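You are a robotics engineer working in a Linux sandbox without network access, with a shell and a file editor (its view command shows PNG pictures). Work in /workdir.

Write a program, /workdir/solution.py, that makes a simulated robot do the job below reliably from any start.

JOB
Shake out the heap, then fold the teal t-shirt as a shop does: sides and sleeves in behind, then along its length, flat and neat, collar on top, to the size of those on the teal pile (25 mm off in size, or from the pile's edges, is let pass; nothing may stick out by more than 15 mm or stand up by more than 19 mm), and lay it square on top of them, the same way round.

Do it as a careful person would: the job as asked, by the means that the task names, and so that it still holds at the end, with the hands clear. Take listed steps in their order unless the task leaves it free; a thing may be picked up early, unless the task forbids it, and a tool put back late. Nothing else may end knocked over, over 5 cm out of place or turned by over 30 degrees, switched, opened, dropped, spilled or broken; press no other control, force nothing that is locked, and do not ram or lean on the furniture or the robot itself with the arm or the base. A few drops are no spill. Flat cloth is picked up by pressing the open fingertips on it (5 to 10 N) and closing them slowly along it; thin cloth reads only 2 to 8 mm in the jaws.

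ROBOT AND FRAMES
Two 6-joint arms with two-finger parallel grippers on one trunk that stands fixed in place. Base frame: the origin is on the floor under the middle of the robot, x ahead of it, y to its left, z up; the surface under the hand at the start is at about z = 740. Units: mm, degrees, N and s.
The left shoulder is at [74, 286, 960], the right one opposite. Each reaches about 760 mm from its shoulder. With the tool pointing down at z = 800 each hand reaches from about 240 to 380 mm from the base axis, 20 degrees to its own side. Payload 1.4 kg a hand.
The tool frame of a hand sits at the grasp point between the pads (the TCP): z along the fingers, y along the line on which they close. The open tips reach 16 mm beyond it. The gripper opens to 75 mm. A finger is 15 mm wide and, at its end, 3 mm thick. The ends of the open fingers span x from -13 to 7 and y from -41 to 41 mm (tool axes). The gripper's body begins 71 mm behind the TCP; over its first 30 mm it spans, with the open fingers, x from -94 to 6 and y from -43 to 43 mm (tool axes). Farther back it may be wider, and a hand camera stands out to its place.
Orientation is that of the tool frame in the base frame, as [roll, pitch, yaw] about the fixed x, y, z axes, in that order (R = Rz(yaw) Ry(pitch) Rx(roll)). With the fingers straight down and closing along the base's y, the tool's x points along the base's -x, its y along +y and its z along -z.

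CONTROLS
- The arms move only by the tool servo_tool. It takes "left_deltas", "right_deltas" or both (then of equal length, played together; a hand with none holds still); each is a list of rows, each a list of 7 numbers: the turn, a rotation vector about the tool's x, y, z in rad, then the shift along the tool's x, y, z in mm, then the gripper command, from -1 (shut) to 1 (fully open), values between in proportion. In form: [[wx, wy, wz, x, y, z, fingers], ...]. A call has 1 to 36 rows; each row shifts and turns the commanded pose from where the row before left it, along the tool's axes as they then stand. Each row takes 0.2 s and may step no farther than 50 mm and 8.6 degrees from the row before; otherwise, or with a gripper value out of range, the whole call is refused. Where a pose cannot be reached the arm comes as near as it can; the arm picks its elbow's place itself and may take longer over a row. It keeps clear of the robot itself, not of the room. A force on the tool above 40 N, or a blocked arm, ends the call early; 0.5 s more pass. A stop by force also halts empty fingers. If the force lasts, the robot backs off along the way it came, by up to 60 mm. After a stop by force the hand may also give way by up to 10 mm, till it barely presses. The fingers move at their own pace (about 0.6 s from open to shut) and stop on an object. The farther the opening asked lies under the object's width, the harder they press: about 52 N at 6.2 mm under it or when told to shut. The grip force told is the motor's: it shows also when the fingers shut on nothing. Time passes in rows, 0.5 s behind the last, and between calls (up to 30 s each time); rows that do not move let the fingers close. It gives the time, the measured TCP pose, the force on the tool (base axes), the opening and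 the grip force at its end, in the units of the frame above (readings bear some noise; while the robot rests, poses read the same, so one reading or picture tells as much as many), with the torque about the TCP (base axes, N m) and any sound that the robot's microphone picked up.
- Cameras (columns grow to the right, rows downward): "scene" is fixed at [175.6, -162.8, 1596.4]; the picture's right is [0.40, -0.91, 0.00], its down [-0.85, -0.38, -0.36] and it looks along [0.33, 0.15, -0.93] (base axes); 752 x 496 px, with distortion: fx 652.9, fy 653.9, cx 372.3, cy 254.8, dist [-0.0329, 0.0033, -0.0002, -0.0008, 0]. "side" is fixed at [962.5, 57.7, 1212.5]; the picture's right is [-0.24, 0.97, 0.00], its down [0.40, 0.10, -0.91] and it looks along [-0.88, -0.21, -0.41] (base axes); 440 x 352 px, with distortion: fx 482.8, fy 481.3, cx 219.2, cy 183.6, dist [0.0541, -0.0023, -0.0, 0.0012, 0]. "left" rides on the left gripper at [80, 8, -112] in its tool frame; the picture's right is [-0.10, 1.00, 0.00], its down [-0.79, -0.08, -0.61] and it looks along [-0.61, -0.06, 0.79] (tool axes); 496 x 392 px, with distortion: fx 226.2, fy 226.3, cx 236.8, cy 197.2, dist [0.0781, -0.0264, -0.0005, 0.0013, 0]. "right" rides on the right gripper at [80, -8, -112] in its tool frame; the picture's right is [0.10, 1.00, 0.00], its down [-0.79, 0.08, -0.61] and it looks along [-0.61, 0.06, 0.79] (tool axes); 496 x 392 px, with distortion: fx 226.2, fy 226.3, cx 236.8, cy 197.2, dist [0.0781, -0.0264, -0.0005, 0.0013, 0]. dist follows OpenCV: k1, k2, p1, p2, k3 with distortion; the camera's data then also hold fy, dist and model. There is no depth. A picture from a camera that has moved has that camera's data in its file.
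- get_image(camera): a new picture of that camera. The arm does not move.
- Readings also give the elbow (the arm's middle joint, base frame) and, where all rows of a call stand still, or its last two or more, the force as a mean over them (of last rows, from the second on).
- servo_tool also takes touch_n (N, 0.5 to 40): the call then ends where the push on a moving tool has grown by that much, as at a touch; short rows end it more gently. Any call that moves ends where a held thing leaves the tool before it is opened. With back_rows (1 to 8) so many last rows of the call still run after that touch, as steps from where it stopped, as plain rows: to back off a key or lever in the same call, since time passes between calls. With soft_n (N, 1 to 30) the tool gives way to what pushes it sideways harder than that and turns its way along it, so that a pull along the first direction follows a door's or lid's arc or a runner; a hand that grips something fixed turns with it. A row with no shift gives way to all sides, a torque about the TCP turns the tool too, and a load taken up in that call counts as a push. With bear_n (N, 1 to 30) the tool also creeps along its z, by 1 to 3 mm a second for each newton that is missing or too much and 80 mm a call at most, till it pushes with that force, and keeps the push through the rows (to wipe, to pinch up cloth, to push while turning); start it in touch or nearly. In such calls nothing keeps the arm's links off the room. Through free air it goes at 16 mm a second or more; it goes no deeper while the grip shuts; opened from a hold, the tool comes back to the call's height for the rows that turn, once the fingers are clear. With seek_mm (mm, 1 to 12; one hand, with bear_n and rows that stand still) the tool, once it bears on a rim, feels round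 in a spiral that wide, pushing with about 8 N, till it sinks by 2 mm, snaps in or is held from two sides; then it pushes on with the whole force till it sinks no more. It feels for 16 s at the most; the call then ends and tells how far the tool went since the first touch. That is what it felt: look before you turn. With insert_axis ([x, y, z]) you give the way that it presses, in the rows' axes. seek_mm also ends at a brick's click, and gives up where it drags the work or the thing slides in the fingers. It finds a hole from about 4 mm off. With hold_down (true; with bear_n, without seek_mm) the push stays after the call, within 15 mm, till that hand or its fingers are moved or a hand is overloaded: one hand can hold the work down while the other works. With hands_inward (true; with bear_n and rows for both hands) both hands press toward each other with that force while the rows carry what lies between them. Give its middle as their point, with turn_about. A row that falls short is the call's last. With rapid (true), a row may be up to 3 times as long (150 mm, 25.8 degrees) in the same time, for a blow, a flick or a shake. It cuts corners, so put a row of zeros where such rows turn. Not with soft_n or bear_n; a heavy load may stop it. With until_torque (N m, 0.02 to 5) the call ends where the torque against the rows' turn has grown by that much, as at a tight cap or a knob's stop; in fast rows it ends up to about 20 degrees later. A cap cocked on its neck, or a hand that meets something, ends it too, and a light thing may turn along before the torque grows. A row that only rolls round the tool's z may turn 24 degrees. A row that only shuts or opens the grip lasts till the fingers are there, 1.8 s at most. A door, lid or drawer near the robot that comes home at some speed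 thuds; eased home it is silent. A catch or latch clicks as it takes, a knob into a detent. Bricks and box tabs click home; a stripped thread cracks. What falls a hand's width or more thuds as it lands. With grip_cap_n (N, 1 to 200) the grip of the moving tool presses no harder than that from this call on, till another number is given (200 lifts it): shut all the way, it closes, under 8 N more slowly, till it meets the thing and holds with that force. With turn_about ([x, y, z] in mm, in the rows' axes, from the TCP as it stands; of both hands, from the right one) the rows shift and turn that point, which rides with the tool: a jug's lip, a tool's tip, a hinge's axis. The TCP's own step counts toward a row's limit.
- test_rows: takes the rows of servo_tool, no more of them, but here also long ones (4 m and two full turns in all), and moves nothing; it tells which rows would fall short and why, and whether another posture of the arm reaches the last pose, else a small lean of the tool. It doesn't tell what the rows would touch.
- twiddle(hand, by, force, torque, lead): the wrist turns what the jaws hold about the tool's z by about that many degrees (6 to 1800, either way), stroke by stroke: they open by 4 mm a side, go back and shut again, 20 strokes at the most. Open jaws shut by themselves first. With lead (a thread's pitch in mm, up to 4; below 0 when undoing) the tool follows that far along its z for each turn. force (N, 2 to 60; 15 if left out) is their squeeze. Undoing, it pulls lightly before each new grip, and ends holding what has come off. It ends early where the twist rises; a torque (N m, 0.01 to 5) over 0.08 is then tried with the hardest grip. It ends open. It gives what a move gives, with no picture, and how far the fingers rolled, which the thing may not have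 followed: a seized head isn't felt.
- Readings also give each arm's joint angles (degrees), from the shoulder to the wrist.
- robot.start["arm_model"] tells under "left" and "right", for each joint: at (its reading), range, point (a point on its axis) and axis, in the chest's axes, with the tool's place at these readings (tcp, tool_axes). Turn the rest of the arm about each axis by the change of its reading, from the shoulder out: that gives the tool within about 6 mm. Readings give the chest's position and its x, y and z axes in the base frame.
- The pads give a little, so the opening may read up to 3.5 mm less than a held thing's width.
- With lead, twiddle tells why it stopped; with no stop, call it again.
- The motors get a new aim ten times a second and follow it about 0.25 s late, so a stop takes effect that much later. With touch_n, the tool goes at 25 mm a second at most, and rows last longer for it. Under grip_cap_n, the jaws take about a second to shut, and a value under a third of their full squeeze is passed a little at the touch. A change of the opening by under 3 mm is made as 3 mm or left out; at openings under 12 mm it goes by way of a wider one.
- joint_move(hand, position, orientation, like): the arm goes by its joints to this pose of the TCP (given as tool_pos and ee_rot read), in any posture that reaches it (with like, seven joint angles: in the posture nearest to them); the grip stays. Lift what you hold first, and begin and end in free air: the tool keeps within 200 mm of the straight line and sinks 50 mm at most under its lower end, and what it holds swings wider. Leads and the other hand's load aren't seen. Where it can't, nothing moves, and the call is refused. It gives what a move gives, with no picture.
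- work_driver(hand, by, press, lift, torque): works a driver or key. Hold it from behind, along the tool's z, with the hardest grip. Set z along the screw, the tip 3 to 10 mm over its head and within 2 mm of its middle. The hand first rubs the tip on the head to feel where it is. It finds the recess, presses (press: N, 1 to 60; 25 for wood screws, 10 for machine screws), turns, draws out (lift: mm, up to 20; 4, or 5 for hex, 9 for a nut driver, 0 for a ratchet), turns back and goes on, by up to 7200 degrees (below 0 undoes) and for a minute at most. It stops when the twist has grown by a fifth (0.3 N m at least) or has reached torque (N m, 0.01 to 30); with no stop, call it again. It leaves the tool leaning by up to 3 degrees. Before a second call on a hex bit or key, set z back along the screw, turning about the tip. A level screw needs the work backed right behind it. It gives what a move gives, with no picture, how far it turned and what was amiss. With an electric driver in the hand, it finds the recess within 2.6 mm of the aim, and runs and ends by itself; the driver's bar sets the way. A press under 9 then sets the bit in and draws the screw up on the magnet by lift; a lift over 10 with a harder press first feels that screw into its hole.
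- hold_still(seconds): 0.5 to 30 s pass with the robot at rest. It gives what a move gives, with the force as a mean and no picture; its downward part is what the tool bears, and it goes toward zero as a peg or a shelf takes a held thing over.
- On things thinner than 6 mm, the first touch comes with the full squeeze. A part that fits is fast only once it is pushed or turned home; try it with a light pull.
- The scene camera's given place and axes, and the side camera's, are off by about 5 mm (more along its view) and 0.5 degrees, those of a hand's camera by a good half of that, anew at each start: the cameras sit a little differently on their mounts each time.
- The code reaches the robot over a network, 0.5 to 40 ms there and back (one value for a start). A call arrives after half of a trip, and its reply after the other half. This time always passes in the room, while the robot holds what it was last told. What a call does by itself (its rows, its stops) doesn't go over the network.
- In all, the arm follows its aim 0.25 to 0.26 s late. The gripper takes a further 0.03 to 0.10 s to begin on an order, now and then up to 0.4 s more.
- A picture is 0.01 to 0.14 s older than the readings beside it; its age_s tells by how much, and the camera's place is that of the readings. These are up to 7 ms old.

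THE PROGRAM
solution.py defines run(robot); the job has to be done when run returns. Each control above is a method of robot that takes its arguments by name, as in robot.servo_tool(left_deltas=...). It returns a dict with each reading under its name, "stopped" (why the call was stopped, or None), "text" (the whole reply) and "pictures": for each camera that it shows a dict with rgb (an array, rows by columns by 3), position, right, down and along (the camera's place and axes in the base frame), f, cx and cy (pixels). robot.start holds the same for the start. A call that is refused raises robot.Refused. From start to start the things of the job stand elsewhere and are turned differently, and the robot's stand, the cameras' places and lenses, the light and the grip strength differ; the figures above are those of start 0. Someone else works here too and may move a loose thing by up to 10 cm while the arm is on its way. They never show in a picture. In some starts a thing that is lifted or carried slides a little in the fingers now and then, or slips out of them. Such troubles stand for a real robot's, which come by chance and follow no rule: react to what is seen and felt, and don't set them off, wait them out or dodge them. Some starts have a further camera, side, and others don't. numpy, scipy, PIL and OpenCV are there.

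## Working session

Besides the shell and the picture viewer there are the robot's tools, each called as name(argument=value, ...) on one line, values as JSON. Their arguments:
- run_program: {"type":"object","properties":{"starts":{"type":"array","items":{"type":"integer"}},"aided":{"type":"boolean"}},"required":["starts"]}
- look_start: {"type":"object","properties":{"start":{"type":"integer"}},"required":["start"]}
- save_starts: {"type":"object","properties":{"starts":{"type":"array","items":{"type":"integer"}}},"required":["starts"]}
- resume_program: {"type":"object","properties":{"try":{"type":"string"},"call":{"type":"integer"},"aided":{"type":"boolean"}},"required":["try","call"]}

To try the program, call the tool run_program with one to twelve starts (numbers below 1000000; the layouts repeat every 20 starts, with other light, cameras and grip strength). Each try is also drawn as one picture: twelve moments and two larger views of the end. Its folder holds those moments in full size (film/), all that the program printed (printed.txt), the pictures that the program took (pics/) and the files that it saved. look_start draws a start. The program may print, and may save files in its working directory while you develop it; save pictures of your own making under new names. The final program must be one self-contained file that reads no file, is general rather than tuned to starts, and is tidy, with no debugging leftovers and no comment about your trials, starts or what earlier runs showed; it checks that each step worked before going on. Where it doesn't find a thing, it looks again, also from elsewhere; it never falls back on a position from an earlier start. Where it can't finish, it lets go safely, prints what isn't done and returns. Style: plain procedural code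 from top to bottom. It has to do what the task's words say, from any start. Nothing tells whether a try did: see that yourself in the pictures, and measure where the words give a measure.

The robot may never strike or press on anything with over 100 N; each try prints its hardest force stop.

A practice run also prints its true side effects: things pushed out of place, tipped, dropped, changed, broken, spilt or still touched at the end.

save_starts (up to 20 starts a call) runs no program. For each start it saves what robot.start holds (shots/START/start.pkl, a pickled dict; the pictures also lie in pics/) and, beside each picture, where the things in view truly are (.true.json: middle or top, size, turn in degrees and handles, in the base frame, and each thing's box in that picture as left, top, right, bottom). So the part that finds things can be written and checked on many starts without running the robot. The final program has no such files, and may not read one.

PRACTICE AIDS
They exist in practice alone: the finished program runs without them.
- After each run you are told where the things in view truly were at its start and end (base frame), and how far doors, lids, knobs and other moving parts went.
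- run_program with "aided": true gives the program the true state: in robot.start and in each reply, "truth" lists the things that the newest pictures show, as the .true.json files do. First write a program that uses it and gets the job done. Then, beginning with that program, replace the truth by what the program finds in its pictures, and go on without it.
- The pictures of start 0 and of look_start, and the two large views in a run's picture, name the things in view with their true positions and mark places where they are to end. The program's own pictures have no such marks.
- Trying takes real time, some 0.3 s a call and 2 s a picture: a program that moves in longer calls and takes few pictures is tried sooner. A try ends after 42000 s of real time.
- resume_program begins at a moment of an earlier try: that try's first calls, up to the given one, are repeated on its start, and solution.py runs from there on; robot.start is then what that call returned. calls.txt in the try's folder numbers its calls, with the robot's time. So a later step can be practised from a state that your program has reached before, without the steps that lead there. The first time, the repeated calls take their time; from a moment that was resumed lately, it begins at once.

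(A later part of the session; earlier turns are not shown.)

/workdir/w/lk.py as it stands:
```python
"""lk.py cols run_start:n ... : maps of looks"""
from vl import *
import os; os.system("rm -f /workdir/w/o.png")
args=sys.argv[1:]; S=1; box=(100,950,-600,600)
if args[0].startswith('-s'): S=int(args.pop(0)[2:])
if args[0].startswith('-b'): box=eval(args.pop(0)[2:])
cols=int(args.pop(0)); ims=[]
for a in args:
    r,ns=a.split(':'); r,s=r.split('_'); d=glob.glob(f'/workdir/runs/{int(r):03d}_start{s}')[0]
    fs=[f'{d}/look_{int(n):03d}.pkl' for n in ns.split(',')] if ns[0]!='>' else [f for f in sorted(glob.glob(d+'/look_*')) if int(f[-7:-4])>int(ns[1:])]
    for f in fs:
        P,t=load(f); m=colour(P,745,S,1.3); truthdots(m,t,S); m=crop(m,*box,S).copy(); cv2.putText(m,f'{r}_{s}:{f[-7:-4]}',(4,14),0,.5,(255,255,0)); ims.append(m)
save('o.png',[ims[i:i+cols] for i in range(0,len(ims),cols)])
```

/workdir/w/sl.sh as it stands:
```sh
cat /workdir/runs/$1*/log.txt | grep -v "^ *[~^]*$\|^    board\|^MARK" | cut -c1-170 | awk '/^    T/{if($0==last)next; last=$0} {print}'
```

View /workdir/w/o.png

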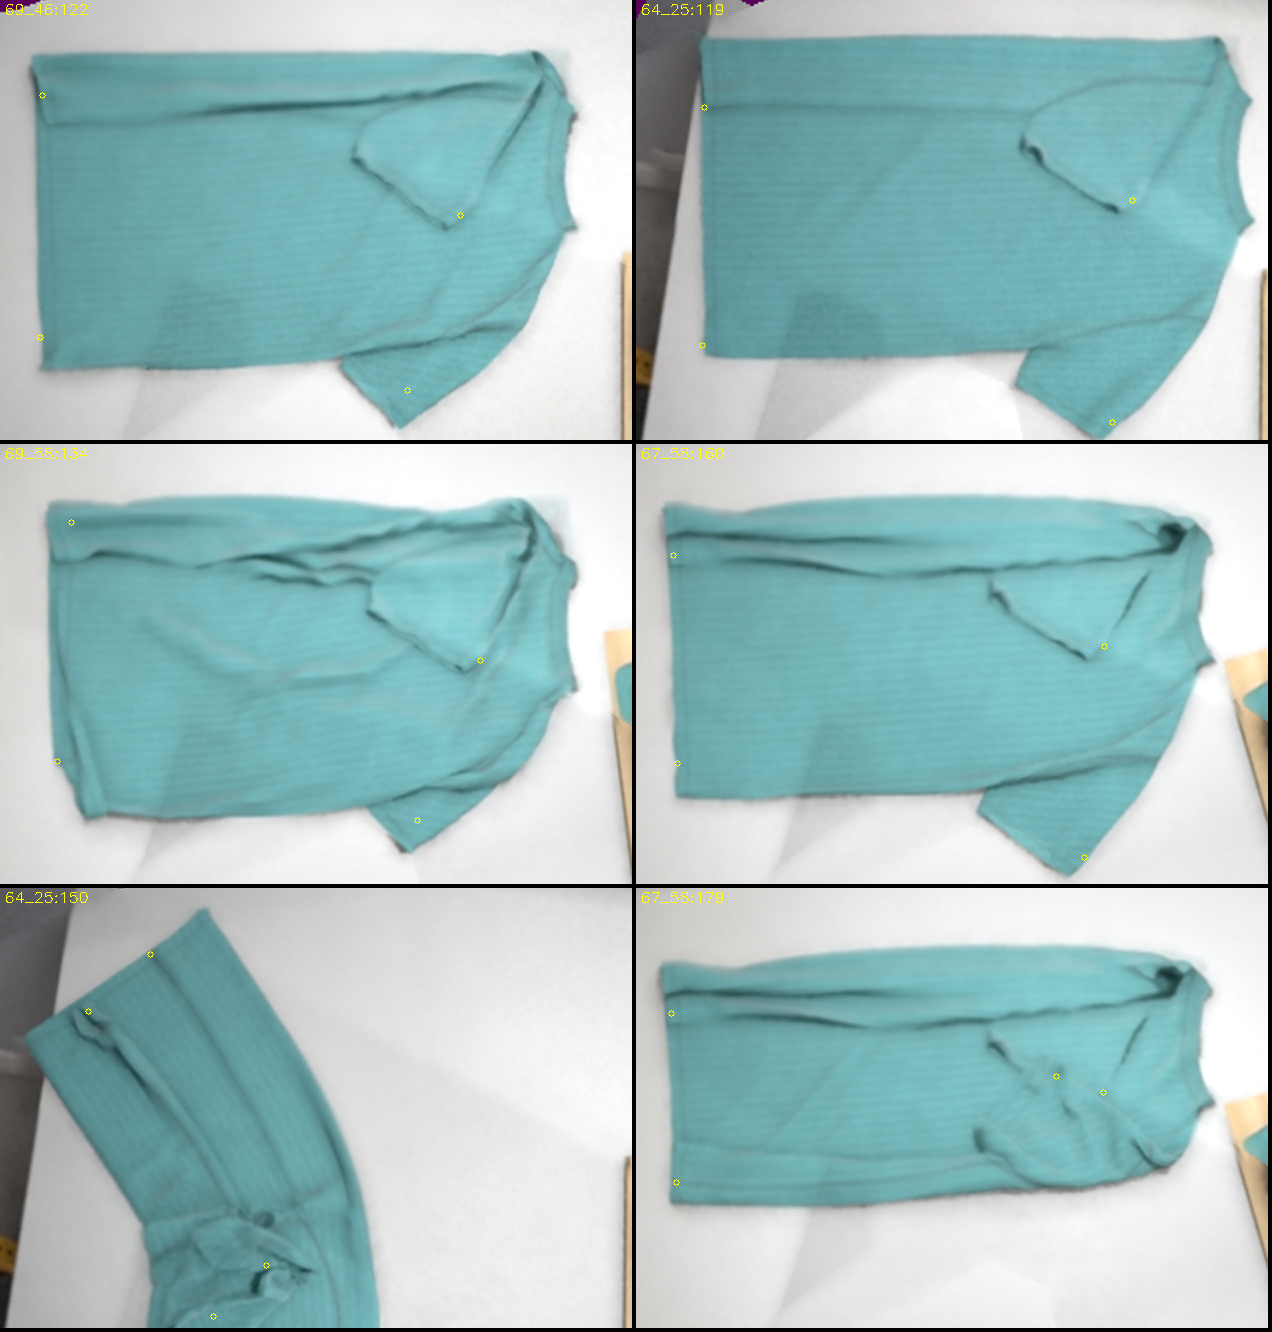

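View /workdir/w/o3.png

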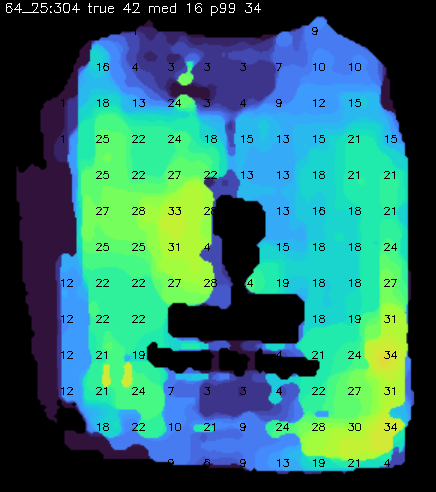

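```bash
cd /workdir; ls -lat w/parts_*/d_shirt.py; ls -latd runs/06*; for v in E F G; do echo == $v; sed -n '/^def lay_away/,/^def take_one/p;/^def turn_over/,/^def fold_sec/p' w/parts_$v/d_shirt.py | grep -v '^$\|"""'; grep -n "spots = " w/parts_$v/d_shirt.py; done; sh w/sl.sh 064_start25 | sed -n '1,/^#120/p'
```

```text
-rw-r--r-- 1 agent agent 23056 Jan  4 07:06 w/parts_H/d_shirt.py
-rw-r--r-- 1 agent agent 22304 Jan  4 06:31 w/parts_G/d_shirt.py
-rw-r--r-- 1 agent agent 21208 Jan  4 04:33 w/parts_F/d_shirt.py
-rw-r--r-- 1 agent agent 16771 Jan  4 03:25 w/parts_E/d_shirt.py
-rw-r--r-- 1 agent agent 18876 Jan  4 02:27 w/parts_D/d_shirt.py
-rw-r--r-- 1 agent agent 18947 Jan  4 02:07 w/parts_T/d_shirt.py
-rw-r--r-- 1 agent agent 15823 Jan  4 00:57 w/parts_C/d_shirt.py
-rw-r--r-- 1 agent agent 17593 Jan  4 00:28 w/parts_B/d_shirt.py
-rw-r--r-- 1 agent agent 10141 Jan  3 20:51 w/parts_A/d_shirt.py
drwxr-xr-x 5 agent agent 4096 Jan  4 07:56 runs/069_start46
drwxr-xr-x 5 agent agent 4096 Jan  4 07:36 runs/069_start58
drwxr-xr-x 5 agent agent 4096 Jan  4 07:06 runs/068_start46
drwxr-xr-x 5 agent agent 4096 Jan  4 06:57 runs/067_start58
drwxr-xr-x 5 agent agent 4096 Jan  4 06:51 runs/067_start46
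drwxr-xr-x 5 agent agent 4096 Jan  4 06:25 runs/066_start53
drwxr-xr-x 5 agent agent 4096 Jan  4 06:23 runs/066_start40
drwxr-xr-x 5 agent agent 4096 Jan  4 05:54 runs/065_start32
drwxr-xr-x 5 agent agent 4096 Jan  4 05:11 runs/064_start25
drwxr-xr-x 5 agent agent 4096 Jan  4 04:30 runs/063_start25
drwxr-xr-x 5 agent agent 4096 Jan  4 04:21 runs/062_start25
drwxr-xr-x 5 agent agent 4096 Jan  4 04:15 runs/061_start25
drwxr-xr-x 5 agent agent 4096 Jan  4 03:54 runs/060_start25
== E
def lay_away(middle, length, hanging, far, height):
    shake(HANDS, (-130, 0, 0))
    lanes = {hand: middle + SIDE[hand] * (length + 16) / 2 for hand in HANDS}
    def end(choices, z):
        x = next((x for x in choices if all(awkwardness(hand, np.array([x, lanes[hand], TABLE_Z + z]), 0, 0.3) < 8
                                            for hand in HANDS)), choices[-1])
        print("lay", x, z, length)
        return {hand: [(x, lanes[hand], TABLE_Z + z)] for hand in HANDS}
    carry(end(range(220, 450, 10), hanging), dict.fromkeys(HANDS, 0), 40, 0.3)
    devrun.snap()
    carry(end(range(far, 700, -5), height), dict.fromkeys(HANDS, 0), 40, 0.3)
    devrun.snap()
def take_one_side():
274:    spots = {"left": placed((-225, -14), hem), "right": placed((-354, -492), sleeve)}
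== F
def lay_away(middle, length, start, far, height):
    def first_in_reach(choices, z):
        x = next((x for x in choices if all(awkwardness(hand, np.array([x, lanes[hand], TABLE_Z + z]), 0, 0.3, rolls[hand]) < 8
                                            for hand in HANDS)), choices[-1])
        print("lay", x, z, length)
        return x, TABLE_Z + z
    lanes = {hand: middle + SIDE[hand] * (length + 16) / 2 for hand in HANDS}
    way = [*np.linspace(tip_of("left")[::2], first_in_reach(range(270, 450, 10), start), 8)[1:],
           first_in_reach(range(far, 700, -5), height)]
    carry({hand: [(x, lanes[hand], z) for x, z in way] for hand in HANDS}, dict.fromkeys(HANDS, 0), 40, 0.3)
    devrun.snap()
def take_one_side():
394:    spots = {hand: placed((35, SIDE[hand] * (width / 2 + 12)), packet) for hand in HANDS}
== G
def lay_away(middle, length, start, far, height):
    def first_in_reach(choices, z):
        x = next((x for x in choices if all(awkwardness(hand, np.array([x, lanes[hand], TABLE_Z + z]), 0, 0.3, rolls[hand]) < 8
                                            for hand in HANDS)), choices[-1])
        print("lay", x, z, length)
        return x, TABLE_Z + z
    lanes = {hand: middle + SIDE[hand] * (length + 16) / 2 for hand in HANDS}
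    end = np.array(first_in_reach(range(far, 700, -5), height))
    for way in ([first_in_reach(range(270, 450, 10), start)], [end + (-30, 90), end]):
        carry({hand: [(x, lanes[hand], z) for x, z in way] for hand in HANDS}, dict.fromkeys(HANDS, 0), 40, 0.3)
        devrun.snap()
def take_one_side():
def turn_over(spots, turn):
    pinch(spots, {hand: turn - 90 * SIDE[hand] for hand in HANDS}, 0.1, 2, 25)
    middle = world["bed"][1] + SHOULDER / 2
    lay_away(middle, hold_up(middle, gap(), 560, -65), 545, 795, 45)
    let_go(HANDS)
    retire(HANDS)
def fold_second_side(field, hem, top, cuff):
288:            spots = placed((-FOLD - 8, -14), hem), placed((-FOLD - 12, SHOULDER + 20), top)
291:            spots = [placed(outermost(shirt, top, (0, way), (-170, -900), (-125, 200)) - (0, 16 * way), top) for way in (1, -1)]
400:    spots = {hand: placed((35, SIDE[hand] * (width / 2 + 12)), packet) for hand in HANDS}
#92 2r 122.7s 9R  |l 469,169,1037 e-2,0,4 F-2,-0,-1 w0.0 |r 351,-113,1102 e-1,2,3 F1,1,2 w0.0
#95 3r 126.3s 15R  |l 369,89,1202 e-1,-1,-3 F0,0,-1 w0.0 |r 444,-516,1093 e-0,4,5 F-0,0,1 w0.0
#98 3r 128.7s 8R  |l 335,259,1111 e1,-3,-1 F2,-1,2 w0.0 |r 337,-303,1115 e0,-3,4 F-1,0,-1 w0.0
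LOOK 98
    T [[740, 242, 750], [453, 251, 742], [353, -290, 741], [719, -274, 750]] neck [706, -408, 742] open 0.79 top 772.0
inspect [684.2 244.5  -1. ] 1.0 [662.5 242.5   3.4] 1.0
print 0.27586206896551724
#99 3r 131.3s 7R  |l 541,230,838 e2,-3,9 F0,1,1 w41.6 |r 551,-388,829 e2,-2,10 F-3,1,1 w40.9
#100 1r 132.2s 2  |l 543,229,786 e4,-4,9 F-0,-1,1 w41.6 |r 551,-387,777 e1,-1,10 F1,0,1 w40.9
#101 19r 133.9s 3  |l 542,231,765 e6,-4,24 F-0,-1,8 w40.9 |r 552,-386,758 e4,-0,27 F-3,0,7 w40.9
#102 71r 139.4s 1  |l 545,230,765 e10,-5,24 F-1,-0,10 w4.6 |r 558,-385,758 e9,1,27 F-2,1,6 w2.9
#103 36r 142.3s 11R  |l 424,243,1330 e-4,-4,-4 F-1,1,-6 w4.2 |r 446,-352,1294 e1,7,-6 F-0,-0,-3 w2.7
    T [[448, 268, 909], [435, 266, 1234], [441, -288, 1091], [483, -266, 806]] neck [453, -384, 1157] open 0.14 top 1305.0
#104 9r 143.1s 1  |l 429,260,1327 e0,-8,-7 F1,-2,1 w4.2 |r 444,-369,1296 e-1,9,-5 F-2,2,-5 w2.7
#105 8r 143.9s 1  |l 430,270,1328 e1,-16,-7 F2,-3,3 w4.4 |r 444,-377,1296 e-1,18,-5 F-2,4,-5 w2.7
lay 795 45 648.2201821749576
lay 280 545 648.2201821749576
#106 20r 145.5s 5  |l 253,254,1300 e4,-10,-8 F2,-2,-1 w4.4 |r 277,-378,1285 e3,6,-1 F0,3,1 w2.7
    T [[247, 250, 892], [262, 259, 1206], [253, -286, 1098], [279, -277, 805]] neck [276, -405, 1151] open 0.13 top 1298.0
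#108 69r 150.0s 19  |l 772,268,818 e2,-5,3 F-8,1,2 w4.2 |r 785,-379,783 e-2,7,-1 F-4,1,1 w2.7
    T [[466, 259, 742], [761, 262, 746], [651, -280, 749], [373, -255, 741]] neck [702, -407, 742] open 0.72 top 790.0
#110 12r 151.2s 1  |l 773,270,823 e3,-4,8 F-2,1,1 w44.6 |r 786,-384,786 e-1,2,2 F-2,1,0 w45.2
#111 4r 152.9s 4  |l 770,273,962 e2,-0,-7 F5,-2,0 w44.6 |r 788,-384,930 e1,2,-8 F6,-0,-0 w45.2
#112 3r 155.5s 10R  |l 335,260,1114 e1,-2,3 F2,-0,2 w44.6 |r 344,-301,1120 e7,-1,9 F-1,-1,-1 w45.2
    T [[469, 258, 742], [767, 255, 747], [650, -280, 749], [373, -255, 741]] neck [702, -407, 742] open 0.79 top 771.0
#113 2r 157.9s 9R  |l 469,166,1038 e-2,-3,4 F-2,-0,-0 w0.0 |r 352,-115,1101 e1,0,1 F-1,-2,-2 w0.0
#116 3r 161.6s 15R  |l 370,88,1202 e0,-2,-3 F1,-1,1 w0.0 |r 441,-520,1093 e-4,1,6 F-2,1,-1 w0.0
#119 2r 163.9s 8R  |l 337,260,1113 e3,-2,2 F1,-0,2 w0.0 |r 339,-300,1114 e2,-0,3 F2,1,2 w0.0
LOOK 119
inspect [685.1 259.3   1.1] 1.0 [695.5 242.3   0.7] 1.0
print 0.0
sleeve [786.  201.8  -9.6] 0.6818181818181818 strip [706.1 262.8  -0.1] [ 167. -100.] [ 152. -500.]
#120 2r 166.4s 7R  |l 458,227,837 e4,-4,9 F1,1,2 w40.9 |r 357,-224,826 e2,0,5 F0,1,1 w40.9
```

```bash
cd /workdir; for r in 061_start25 062_start25 063_start25 065_start32 066_start53 066_start40 067_start46 067_start58; do echo $r $(grep -B3 "^inspect" runs/$r/log.txt | grep LOOK | cut -d' ' -f2) / $(ls runs/$r | grep look | tr -d 'look_.pkl' | tr '\n' ' '); done
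```

```text
061_start25 98 126 / 098 126
062_start25 98 120 / 098 120
063_start25 98 117 / 098 117 140
065_start32 137 157 / 009 034 041 054 062 081 104 137 157 188 203 229
066_start53 112 137 160 / 009 034 046 053 066 089 112 137 160
066_start40 99 121 144 / 009 034 041 054 076 099 121 144
067_start46 101 / 009 034 041 054 077 101
067_start58 138 160 / 009 034 046 058 070 077 090 114 138 160 179 194
```

```bash
cd /workdir; python3 w/lk.py -s1 -b250,900,-480,350 4 61_25:98,126 62_25:120 63_25:117 65_32:137,157 66_53:112,137 66_40:99,121 67_58:138,160
```

```text
(no output)
```

View /workdir/w/o.png

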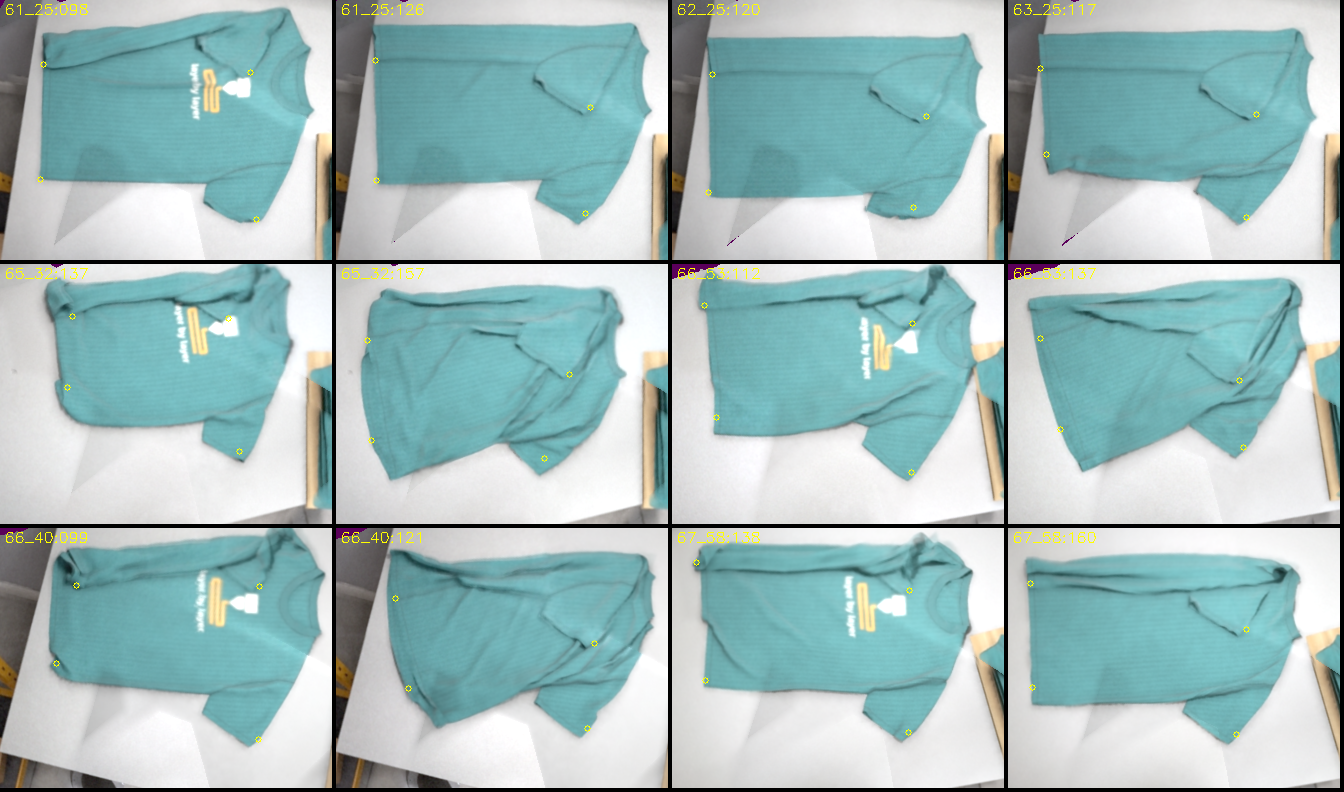

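```bash
cd /workdir; for r in 037_start25 065_start32 066_start53 066_start40 067_start46 067_start58 069_start46 069_start58; do echo == $r; sh w/sl.sh $r | awk '/^sleeve/{n=NR} {a[NR]=$0} /^inspect/{exit} END{for(i=n;i<NR&&i<n+42;i++)print a[i]}' | grep -v "w0.0\|w5[0-9]\.\|w3[0-9]\.\|^lay\|^LOOK" | cut -c1-150; done
```

```text
== 037_start25
sleeve [865.4 128.4 -43.8] 0.9603960396039604
    T [[723, 253, 821], [476, -29, 742], [764, -478, 750], [257, -2, 742]] neck [419, -342, 742] open 0.69 top 824.0
#80 9r 102.4s 1  |r 314,-149,756 e18,13,17 F-0,-1,10 w2.9
print 0.0
    T [[723, 253, 821], [474, -28, 742], [762, -479, 750], [254, -5, 743]] neck [415, -334, 742] open 0.68 top 824.0
#81 28r 105.6s 12R  |l 418,225,1381 e-4,-4,-0 F1,-1,2 w4.0 |r 444,-310,1340 e1,2,-6 F1,1,2 w2.9
    T [[448, 225, 1361], [401, 231, 940], [497, -293, 823], [441, -279, 1195]] neck [475, -371, 1196] open 0.14 top 1372.0
#82 6r 106.4s 1  |l 423,243,1376 e0,-9,-6 F2,-2,3 w4.0 |r 444,-327,1339 e1,7,-6 F-2,2,-2 w2.9
#83 6r 107.1s 1  |l 424,254,1376 e1,-16,-6 F2,-4,4 w4.0 |r 444,-337,1338 e1,13,-8 F2,3,2 w2.9
#84 21r 109.3s 8R  |l 429,257,1377 e6,-12,-5 F-1,-2,-2 w4.0 |r 456,-337,1334 e12,14,-11 F1,2,0 w2.9
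    T [[457, 254, 1356], [487, 264, 940], [355, -249, 844], [455, -263, 1205]] neck [481, -364, 1182] open 0.16 top 1366.0
#85 15r 110.9s 5  |l 261,235,1339 e4,-15,-8 F0,-1,1 w4.0 |r 284,-338,1321 e1,6,-2 F0,3,1 w2.9
    T [[280, 237, 1329], [260, 241, 908], [270, -312, 796], [261, -279, 1187]] neck [286, -393, 1173] open 0.13 top 1351.0
#87 36r 115.3s 18R  |l 795,255,873 e-2,-9,3 F-9,-0,1 w4.0 |r 807,-341,834 e-3,5,0 F-9,1,1 w2.9
    T [[798, 229, 844], [453, 252, 742], [353, -290, 741], [721, -275, 748]] neck [707, -402, 758] open 0.73 top 862.0
#89 7r 116.3s 1  |l 796,258,875 e-0,-6,4 F-2,1,-0 w29.8 |r 809,-346,837 e-1,0,4 F-1,-1,1 w29.8
#90 4r 117.8s 3  |l 794,259,955 e-1,-5,-15 F-6,-0,-2 w29.8 |r 809,-347,921 e-2,-2,-11 F3,-0,-1 w29.8
#91 2r 120.3s 10R  |l 334,262,1112 e0,1,1 F2,-0,2 w29.8 |r 336,-295,1118 e-1,5,7 F-0,-0,1 w29.8
    T [[740, 242, 750], [453, 251, 742], [353, -290, 741], [719, -274, 750]] neck [706, -408, 742] open 0.79 top 772.0
== 065_start32
sleeve [998.4 268.7 -48.5] 1.0
    T [[726, 426, 797], [492, 108, 746], [753, -328, 747], [373, 184, 741]] neck [504, -170, 742] open 0.55 top 820.0
#108 17r 159.8s 1  |r 425,31,758 e11,12,22 F-0,-1,6 w3.2
print 0.0
    T [[726, 426, 796], [482, 105, 746], [753, -328, 748], [360, 177, 743]] neck [503, -165, 742] open 0.54 top 819.0
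#109 43r 163.6s 14R  |l 425,196,1414 e4,-4,-10 F-1,1,-3 w3.2 |r 436,-232,1295 e-1,0,-7 F-1,0,-2 w3.2
    T [[451, 200, 1388], [487, 44, 1008], [482, -218, 821], [427, -207, 1155]] neck [465, -296, 1193] open 0.12 top 1411.0
#110 20r 165.6s 6R  |l 419,199,1423 e-2,-1,0 F-1,0,-4 w3.2 |r 434,-234,1304 e-3,-1,2 F-2,-0,-4 w3.2
    T [[443, 202, 1400], [431, 51, 1017], [355, -219, 837], [405, -202, 1170]] neck [436, -296, 1202] open 0.17 top 1422.0
#111 12r 166.8s 3  |l 426,248,1380 e3,-9,-5 F0,-3,1 w3.2 |r 436,-278,1352 e-2,8,-6 F-2,1,-6 w3.2
    T [[445, 250, 1351], [463, 27, 1019], [446, -290, 880], [438, -217, 1226]] neck [452, -349, 1258] open 0.12 top 1407.0
#112 7r 167.6s 1  |l 426,258,1379 e3,-15,-6 F2,-3,2 w3.2 |r 436,-289,1352 e-2,13,-6 F1,4,-1 w3.2
#113 6r 168.3s 1  |l 426,264,1379 e4,-19,-6 F0,-5,0 w3.2 |r 436,-294,1352 e-2,17,-6 F-0,4,-2 w3.2
side 558.5253042499119
#114 11r 169.6s 3R  |l 422,195,1420 e1,-5,-4 F1,-0,3 w3.2 |r 439,-230,1290 e0,2,-10 F1,-0,0 w3.2
    T [[444, 198, 1393], [525, 155, 996], [462, -192, 817], [454, -188, 1157]] neck [461, -289, 1188] open 0.13 top 1416.0
#115 15r 171.4s 6R  |l 419,198,1425 e-2,-3,3 F1,1,-1 w3.2 |r 437,-232,1299 e-0,-0,-2 F-2,0,-4 w3.2
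    T [[441, 199, 1401], [393, 124, 1010], [415, -205, 822], [425, -201, 1163]] neck [427, -290, 1197] open 0.14 top 1424.0
#116 9r 172.6s 3  |l 424,247,1381 e1,-10,-4 F1,-2,4 w3.2 |r 436,-280,1354 e-2,7,-4 F-2,3,-4 w3.2
    T [[442, 247, 1350], [516, 97, 990], [501, -321, 883], [432, -220, 1228]] neck [435, -352, 1260] open 0.12 top 1409.0
#117 6r 173.4s 1  |l 426,258,1379 e3,-15,-6 F0,-3,-1 w3.2 |r 437,-289,1352 e-1,13,-5 F0,3,-2 w3.2
#118 7r 174.1s 1  |l 425,264,1380 e2,-19,-5 F1,-5,3 w3.2 |r 437,-295,1353 e-1,17,-5 F0,4,-0 w3.2
side 558.7036090720912
#119 11r 175.3s 3R  |l 421,198,1419 e0,-2,-4 F-2,1,-4 w3.2 |r 438,-230,1292 e-0,1,-7 F3,-0,2 w3.2
    T [[441, 197, 1391], [525, 174, 997], [474, -183, 821], [445, -197, 1157]] neck [455, -289, 1189] open 0.13 top 1416.0
#120 15r 177.1s 6R  |l 417,199,1424 e-3,-1,2 F1,-0,1 w3.2 |r 436,-233,1300 e-1,-1,-2 F-1,-1,-4 w3.2
    T [[438, 197, 1398], [418, 142, 1002], [409, -206, 822], [422, -208, 1163]] neck [419, -286, 1198] open 0.15 top 1423.0
#121 11r 178.4s 3  |l 426,248,1380 e4,-10,-5 F0,-2,-1 w3.2 |r 436,-280,1353 e-2,7,-4 F2,2,2 w3.2
    T [[444, 247, 1349], [512, 135, 982], [484, -307, 879], [425, -220, 1228]] neck [422, -344, 1257] open 0.12 top 1408.0
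#122 7r 179.1s 1  |l 427,258,1380 e4,-15,-5 F-0,-4,-1 w3.2 |r 438,-289,1352 e-0,13,-5 F-1,3,-5 w3.2
side 547.4180917886575
#123 22r 181.4s 8R  |l 433,258,1380 e9,-15,-7 F0,-3,-1 w3.2 |r 442,-290,1348 e4,12,-10 F0,2,2 w3.2
    T [[448, 257, 1348], [561, 140, 1005], [411, -220, 885], [458, -223, 1226]] neck [464, -327, 1244] open 0.14 top 1403.0
#124 18r 183.3s 6R  |l 249,261,1354 e-0,-4,1 F1,-3,1 w3.2 |r 270,-289,1351 e-2,5,1 F1,4,-1 w3.2
    T [[267, 261, 1349], [356, 188, 997], [326, -260, 876], [261, -215, 1226]] neck [278, -343, 1249] open 0.13 top 1403.0
#126 58r 188.5s 21R  |l 794,251,863 e-1,-13,3 F-5,-1,1 w3.2 |r 807,-283,833 e-2,10,-0 F-7,0,2 w3.1
    T [[796, 250, 819], [593, 183, 746], [433, -248, 741], [766, -221, 745]] neck [782, -354, 749] open 0.58 top 879.0
== 066_start53
sleeve [929.7 281.6 -44.1] 0.9108910891089109
    T [[739, 417, 824], [487, 101, 746], [823, -276, 743], [321, 145, 748]] neck [476, -189, 742] open 0.65 top 838.0
#93 16r 127.0s 1  |r 375,10,759 e14,10,18 F0,-0,7 w2.9
    T [[739, 417, 824], [481, 101, 746], [823, -276, 743], [312, 139, 750]] neck [473, -183, 742] open 0.64 top 838.0
#94 37r 130.5s 13R  |l 447,241,1359 e1,-5,-7 F0,-1,-2 w2.9 |r 432,-280,1373 e2,-1,-4 F0,1,0 w2.9
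    T [[450, 238, 1364], [436, 234, 965], [486, -283, 829], [402, -225, 1244]] neck [446, -374, 1197] open 0.14 top 1372.0
#95 8r 131.3s 1  |l 446,262,1360 e0,-7,-6 F1,-2,0 w2.9 |r 432,-300,1375 e2,2,-3 F-1,1,-3 w2.9
#96 9r 132.2s 1  |l 444,279,1364 e-2,-11,-2 F-2,-3,-6 w2.9 |r 431,-315,1376 e1,7,-1 F2,2,2 w2.9
#97 8r 132.9s 1  |l 442,288,1365 e-4,-19,-0 F0,-5,-2 w2.9 |r 430,-323,1374 e-0,15,-3 F2,3,4 w2.9
side 612.4965657466852
#98 34r 136.1s 12R  |l 440,289,1355 e-6,-17,-10 F1,-2,2 w2.9 |r 423,-325,1372 e-7,12,-5 F-2,4,-5 w2.9
    T [[443, 283, 1360], [586, 233, 989], [591, -263, 855], [402, -254, 1247]] neck [480, -394, 1194] open 0.3 top 1374.0
side 615.8283996625978
#99 19r 137.9s 5  |l 260,294,1358 e-4,-10,0 F2,-4,-3 w2.9 |r 249,-319,1364 e-4,9,2 F-0,2,0 w2.9
    T [[261, 287, 1369], [213, 250, 978], [260, -245, 833], [236, -241, 1241]] neck [283, -384, 1189] open 0.14 top 1373.0
#101 58r 142.8s 20R  |l 804,282,831 e-5,-12,-3 F1,-1,0 w2.9 |r 803,-322,852 e-4,11,-2 F-6,2,0 w2.9
    T [[812, 279, 833], [518, 240, 742], [381, -248, 752], [752, -254, 753]] neck [730, -394, 746] open 0.69 top 848.0
#103 18r 144.6s 1  |l 807,291,834 e-2,-4,1 F-2,-1,0 w44.5 |r 808,-333,862 e1,-0,9 F-1,-0,1 w44.7
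#104 1r 145.7s 3  |l 808,291,925 e-2,-3,-8 F-2,0,0 w44.5 |r 805,-333,944 e-0,-1,-8 F5,-0,0 w44.7
#105 3r 148.3s 10R  |l 337,260,1118 e2,-2,6 F2,0,1 w44.5 |r 336,-298,1119 e-1,2,7 F2,-1,2 w44.7
    T [[798, 270, 745], [518, 241, 742], [381, -248, 752], [753, -249, 752]] neck [730, -392, 744] open 0.75 top 787.0
== 066_start40
sleeve [975.3 138.6 -43.4] 0.9801980198019802
    T [[729, 262, 815], [503, -56, 748], [774, -475, 750], [373, -9, 741]] neck [519, -343, 742] open 0.54 top 835.0
#80 16r 110.7s 1  |r 426,-146,756 e17,8,18 F-0,0,6 w3.1
    T [[729, 262, 815], [498, -59, 748], [773, -475, 750], [366, -13, 741]] neck [519, -336, 742] open 0.54 top 835.0
#81 37r 113.9s 13R  |l 443,190,1363 e2,-2,-11 F2,-1,4 w3.1 |r 441,-334,1366 e-1,2,-4 F-1,1,-3 w3.1
    T [[448, 180, 1360], [516, 174, 971], [489, -331, 836], [408, -271, 1249]] neck [452, -424, 1206] open 0.13 top 1377.0
#82 8r 114.7s 1  |l 442,204,1362 e1,-11,-13 F2,-3,2 w3.1 |r 443,-349,1362 e1,10,-7 F2,2,2 w3.1
#83 7r 115.5s 1  |l 442,215,1361 e1,-15,-14 F-0,-4,-1 w3.1 |r 438,-356,1364 e-3,16,-5 F-1,4,-3 w3.1
side 570.6280012015842
#84 33r 118.7s 12R  |l 449,216,1359 e8,-13,-15 F-1,-4,-3 w3.1 |r 438,-360,1360 e-3,12,-10 F0,3,-2 w3.1
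    T [[453, 205, 1357], [610, 208, 996], [636, -316, 861], [423, -284, 1243]] neck [462, -418, 1187] open 0.3 top 1374.0
#85 9r 119.7s 1  |l 448,220,1361 e7,-21,-13 F0,-4,-2 w3.1 |r 436,-364,1369 e-6,20,-0 F-1,4,-3 w3.1
side 583.099361047284
#86 15r 121.3s 5  |l 255,230,1368 e-6,-8,3 F-0,-5,-2 w3.1 |r 256,-356,1366 e-4,16,6 F2,4,-4 w3.1
    T [[249, 217, 1370], [263, 191, 985], [248, -295, 850], [239, -290, 1252]] neck [261, -429, 1208] open 0.12 top 1386.0
#88 54r 126.0s 20R  |l 799,210,838 e-6,-19,-4 F-9,-1,0 w3.1 |r 805,-351,833 e-4,17,-6 F-3,2,0 w3.1
    T [[806, 202, 832], [560, 210, 742], [372, -295, 745], [763, -293, 748]] neck [726, -436, 742] open 0.68 top 854.0
#90 10r 127.0s 1  |l 804,222,846 e-1,-7,3 F-3,0,0 w45.5 |r 807,-362,838 e-1,6,-1 F-3,0,0 w45.5
#91 6r 128.2s 3  |l 805,224,933 e-1,-5,-9 F3,-0,-2 w45.5 |r 807,-365,925 e-2,3,-12 F5,-1,-1 w45.5
#92 3r 130.9s 11R  |l 340,261,1120 e6,-1,8 F2,-1,2 w45.5 |r 337,-301,1108 e0,-1,-3 F0,-1,2 w45.5
    T [[758, 160, 749], [563, 211, 742], [372, -295, 745], [756, -298, 748]] neck [718, -442, 742] open 0.73 top 796.0
== 067_start46
sleeve [913.2 242.5 -45.1] 0.7425742574257426
    T [[746, 398, 817], [576, 106, 742], [780, -321, 753], [303, 122, 743]] neck [455, -214, 742] open 0.66 top 831.0
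#81 52r 108.6s 1  |r 356,-14,758 e16,15,19 F-0,-1,7 w3.1
    T [[746, 398, 817], [575, 108, 742], [780, -321, 753], [301, 123, 744]] neck [454, -211, 742] open 0.66 top 831.0
#82 35r 112.1s 13R  |l 439,249,1383 e6,-0,-8 F1,0,-3 w3.1 |r 438,-275,1365 e-0,4,-11 F1,0,2 w3.1
    T [[463, 255, 1359], [446, 246, 948], [501, -264, 820], [413, -208, 1235]] neck [465, -365, 1188] open 0.15 top 1368.0
#83 7r 112.8s 1  |l 437,269,1382 e4,-4,-8 F1,-2,3 w3.1 |r 438,-297,1364 e1,6,-11 F2,2,4 w3.1
#84 7r 113.6s 1  |l 435,285,1384 e2,-9,-7 F-1,-3,-5 w3.1 |r 434,-312,1368 e-4,11,-7 F-0,3,-3 w3.1
#85 11r 114.6s 1  |l 435,293,1383 e2,-16,-8 F2,-3,3 w3.1 |r 434,-320,1372 e-3,17,-3 F0,4,-1 w3.1
side 610.1061544169671
#86 30r 117.6s 12R  |l 438,294,1387 e6,-15,-4 F0,-3,-2 w3.1 |r 438,-327,1368 e1,11,-7 F-1,2,-1 w3.1
    T [[463, 294, 1363], [530, 237, 967], [526, -237, 837], [399, -239, 1254]] neck [480, -377, 1187] open 0.2 top 1371.0
#87 7r 118.3s 1  |l 432,299,1389 e-0,-21,-2 F2,-5,2 w3.1 |r 434,-329,1373 e-3,20,-2 F-0,5,-3 w3.1
side 623.3874322038644
#88 16r 120.0s 5  |l 266,298,1375 e-4,-15,-0 F1,-3,1 w3.1 |r 273,-325,1369 e-3,12,4 F0,2,1 w3.1
    T [[288, 290, 1360], [232, 232, 958], [233, -247, 838], [242, -231, 1256]] neck [284, -379, 1191] open 0.18 top 1374.0
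#90 44r 124.8s 20  |l 800,297,864 e-2,-14,4 F-8,-2,1 w3.1 |r 802,-322,840 e-3,12,-4 F-6,1,1 w3.1
    T [[817, 286, 834], [511, 247, 742], [378, -233, 743], [737, -254, 751]] neck [726, -382, 742] open 0.69 top 843.0
#92 8r 125.7s 1  |l 803,305,868 e1,-6,8 F-5,-1,0 w44.5 |r 806,-332,847 e1,2,3 F3,-1,-0 w44.9
#93 8r 127.0s 3  |l 803,308,950 e2,-3,-9 F3,1,-1 w44.5 |r 805,-333,933 e0,1,-10 F6,-1,0 w44.9
#94 2r 129.5s 10R  |l 343,263,1114 e9,1,3 F2,0,1 w44.5 |r 338,-296,1110 e1,4,-1 F1,-1,2 w44.9
    T [[786, 245, 748], [514, 246, 742], [378, -233, 743], [730, -259, 751]] neck [721, -387, 742] open 0.73 top 785.0
== 067_start58
sleeve [931.5 263.4 -46.6] 0.9702970297029703
    T [[751, 415, 819], [533, 114, 742], [747, -331, 761], [313, 147, 743]] neck [458, -191, 742] open 0.63 top 834.0
#119 16r 161.8s 1  |r 361,38,765 e17,18,27 F0,-0,8 w2.9
    T [[751, 415, 819], [531, 116, 742], [747, -331, 761], [310, 150, 745]] neck [457, -184, 742] open 0.63 top 834.0
#120 38r 165.4s 13R  |l 445,247,1370 e3,-4,-5 F-0,0,-2 w3.6 |r 421,-276,1387 e1,1,-9 F2,-0,2 w3.0
    T [[464, 250, 1363], [459, 255, 951], [513, -259, 823], [405, -200, 1260]] neck [453, -368, 1183] open 0.14 top 1371.0
#121 8r 166.3s 1  |l 444,267,1372 e1,-7,-4 F2,-1,3 w3.6 |r 418,-296,1390 e-2,4,-5 F-1,1,-3 w3.0
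#122 7r 167.1s 1  |l 439,280,1376 e-3,-13,0 F0,-3,-1 w3.6 |r 420,-309,1386 e1,11,-8 F1,2,3 w3.0
#123 6r 167.8s 1  |l 439,287,1376 e-3,-19,1 F-2,-4,-5 w3.6 |r 416,-317,1387 e-3,16,-7 F2,3,4 w3.0
side 602.5732824394672
#124 27r 170.9s 12R  |l 440,289,1368 e-2,-17,-8 F-1,-2,-2 w3.6 |r 417,-318,1386 e-2,14,-7 F0,2,2 w3.0
    T [[459, 290, 1360], [592, 260, 970], [594, -265, 843], [394, -243, 1264]] neck [457, -378, 1180] open 0.29 top 1370.0
side 605.835697884674
#125 13r 172.5s 5  |l 270,289,1372 e-2,-10,4 F2,-4,-2 w3.6 |r 243,-323,1366 e-2,6,-1 F0,1,1 w3.0
    T [[284, 286, 1366], [278, 271, 954], [324, -243, 824], [219, -244, 1253]] neck [279, -382, 1177] open 0.12 top 1373.0
#127 45r 177.4s 20R  |l 804,292,840 e-5,-7,-5 F-5,-1,-0 w3.5 |r 793,-317,871 e-2,6,4 F-8,2,0 w3.0
    T [[824, 289, 826], [521, 267, 742], [391, -240, 741], [746, -244, 745]] neck [725, -390, 743] open 0.69 top 846.0
#129 11r 178.5s 1  |l 808,295,848 e-1,-4,3 F-4,-0,0 w44.9 |r 795,-320,873 e0,4,7 F1,1,1 w44.6
#130 8r 179.7s 3  |l 810,296,932 e0,-3,-12 F3,-0,-1 w44.9 |r 793,-324,956 e-0,0,-10 F5,-0,-0 w44.6
#131 2r 182.2s 10R  |l 335,259,1117 e1,-3,6 F2,-0,2 w44.9 |r 338,-299,1114 e1,1,3 F2,1,2 w44.6
    T [[814, 289, 742], [521, 267, 742], [391, -240, 741], [746, -243, 746]] neck [726, -388, 742] open 0.72 top 796.0
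== 069_start46
sleeve [905.5 252.8 -44.5] 0.900990099009901
    T [[742, 418, 803], [524, 94, 741], [789, -322, 752], [297, 126, 744]] neck [451, -208, 742] open 0.67 top 817.0
#82 19r 105.8s 1  |r 349,-14,758 e15,13,19 F0,-0,6 w2.7
    T [[742, 418, 803], [524, 94, 741], [789, -322, 752], [294, 126, 744]] neck [448, -204, 742] open 0.67 top 817.0
#83 34r 109.1s 13R  |l 434,251,1381 e2,1,-9 F-0,0,-3 w2.0 |r 438,-277,1367 e0,2,-8 F2,2,3 w2.7
    T [[456, 253, 1351], [439, 234, 942], [500, -292, 824], [418, -196, 1243]] neck [466, -367, 1197] open 0.14 top 1370.0
#84 7r 109.9s 1  |l 435,272,1379 e3,-3,-11 F1,-2,1 w2.0 |r 440,-301,1364 e3,3,-11 F-0,3,-1 w2.7
#85 6r 110.7s 1  |l 433,288,1380 e2,-9,-10 F0,-3,-1 w2.0 |r 436,-316,1371 e-2,10,-4 F0,2,1 w2.7
#86 8r 111.5s 1  |l 431,297,1383 e-1,-16,-7 F1,-4,3 w2.0 |r 433,-326,1373 e-4,16,-2 F-0,4,-2 w2.7
side 618.7449661982422
#87 34r 114.5s 12R  |l 430,296,1380 e-1,-16,-10 F-0,-3,-0 w2.0 |r 432,-326,1371 e-5,15,-4 F0,2,2 w2.7
    T [[451, 293, 1349], [520, 229, 950], [497, -271, 830], [407, -250, 1254]] neck [472, -388, 1193] open 0.18 top 1373.0
side 619.1568190504105
#88 14r 116.1s 5R  |l 240,292,1364 e-5,-14,-2 F0,-1,1 w2.0 |r 252,-327,1367 e-3,7,4 F2,3,-4 w2.7
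    T [[264, 281, 1356], [248, 230, 950], [274, -279, 828], [215, -248, 1258]] neck [267, -395, 1193] open 0.11 top 1373.0
#90 53r 121.0s 21R  |l 799,296,860 e-3,-13,-0 F-3,-2,1 w2.0 |r 802,-321,844 e-4,11,-1 F-8,2,2 w2.7
    T [[813, 282, 823], [487, 244, 742], [347, -265, 741], [738, -249, 750]] neck [701, -396, 742] open 0.73 top 842.0
    T [[817, 269, 755], [487, 244, 742], [347, -265, 741], [740, -247, 752]] neck [700, -396, 742] open 0.8 top 778.0
== 069_start58
sleeve [912.8 262.5 -46.1] 0.6039603960396039
    T [[744, 418, 816], [461, 104, 746], [783, -308, 750], [298, 144, 746]] neck [443, -189, 742] open 0.65 top 823.0
    T [[744, 418, 816], [461, 105, 746], [783, -308, 750], [298, 144, 746]] neck [443, -189, 742] open 0.65 top 823.0
#93 18r 128.9s 1  |r 340,28,765 e12,13,21 F-0,0,5 w3.1
    T [[744, 418, 816], [458, 105, 746], [783, -308, 750], [292, 145, 748]] neck [441, -186, 742] open 0.64 top 823.0
#94 38r 132.2s 13R  |l 444,248,1370 e1,-3,-6 F2,-0,3 w3.5 |r 417,-277,1388 e-3,-0,-8 F-1,2,-3 w3.1
    T [[456, 254, 1366], [502, 224, 954], [485, -280, 824], [399, -223, 1245]] neck [439, -363, 1195] open 0.15 top 1373.0
#95 8r 133.0s 1  |l 443,270,1372 e0,-5,-4 F-1,-1,-3 w3.5 |r 416,-298,1392 e-3,4,-3 F-1,2,-4 w3.1
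#96 8r 133.8s 1  |l 440,283,1375 e-3,-13,-1 F-1,-3,-4 w3.5 |r 417,-312,1386 e-1,10,-8 F2,2,4 w3.1
#97 8r 134.5s 1  |l 439,291,1377 e-4,-18,0 F0,-5,0 w3.5 |r 411,-319,1391 e-7,17,-3 F0,4,-4 w3.1
side 607.1543495943724
#98 28r 137.5s 12R  |l 440,292,1369 e-2,-17,-8 F1,-3,-1 w3.5 |r 414,-321,1389 e-4,14,-5 F-0,3,-5 w3.1
    T [[452, 296, 1364], [570, 226, 986], [534, -259, 842], [406, -252, 1252]] neck [465, -384, 1197] open 0.22 top 1374.0
side 610.6115082619267
#99 14r 139.2s 5  |l 268,292,1374 e-3,-10,5 F1,-2,2 w3.5 |r 242,-324,1367 e-2,7,-0 F0,3,-2 w3.1
    T [[277, 295, 1371], [286, 232, 976], [301, -251, 832], [234, -245, 1244]] neck [276, -379, 1192] open 0.13 top 1377.0
#101 44r 144.0s 20R  |l 803,294,839 e-5,-7,-7 F-8,-1,2 w3.5 |r 792,-321,868 e-4,6,1 F-8,1,-0 w3.0
    T [[817, 296, 828], [544, 217, 742], [386, -249, 741], [734, -248, 749]] neck [722, -377, 742] open 0.69 top 842.0
    T [[801, 281, 745], [544, 217, 742], [386, -249, 741], [733, -249, 750]] neck [721, -378, 743] open 0.72 top 785.0
```

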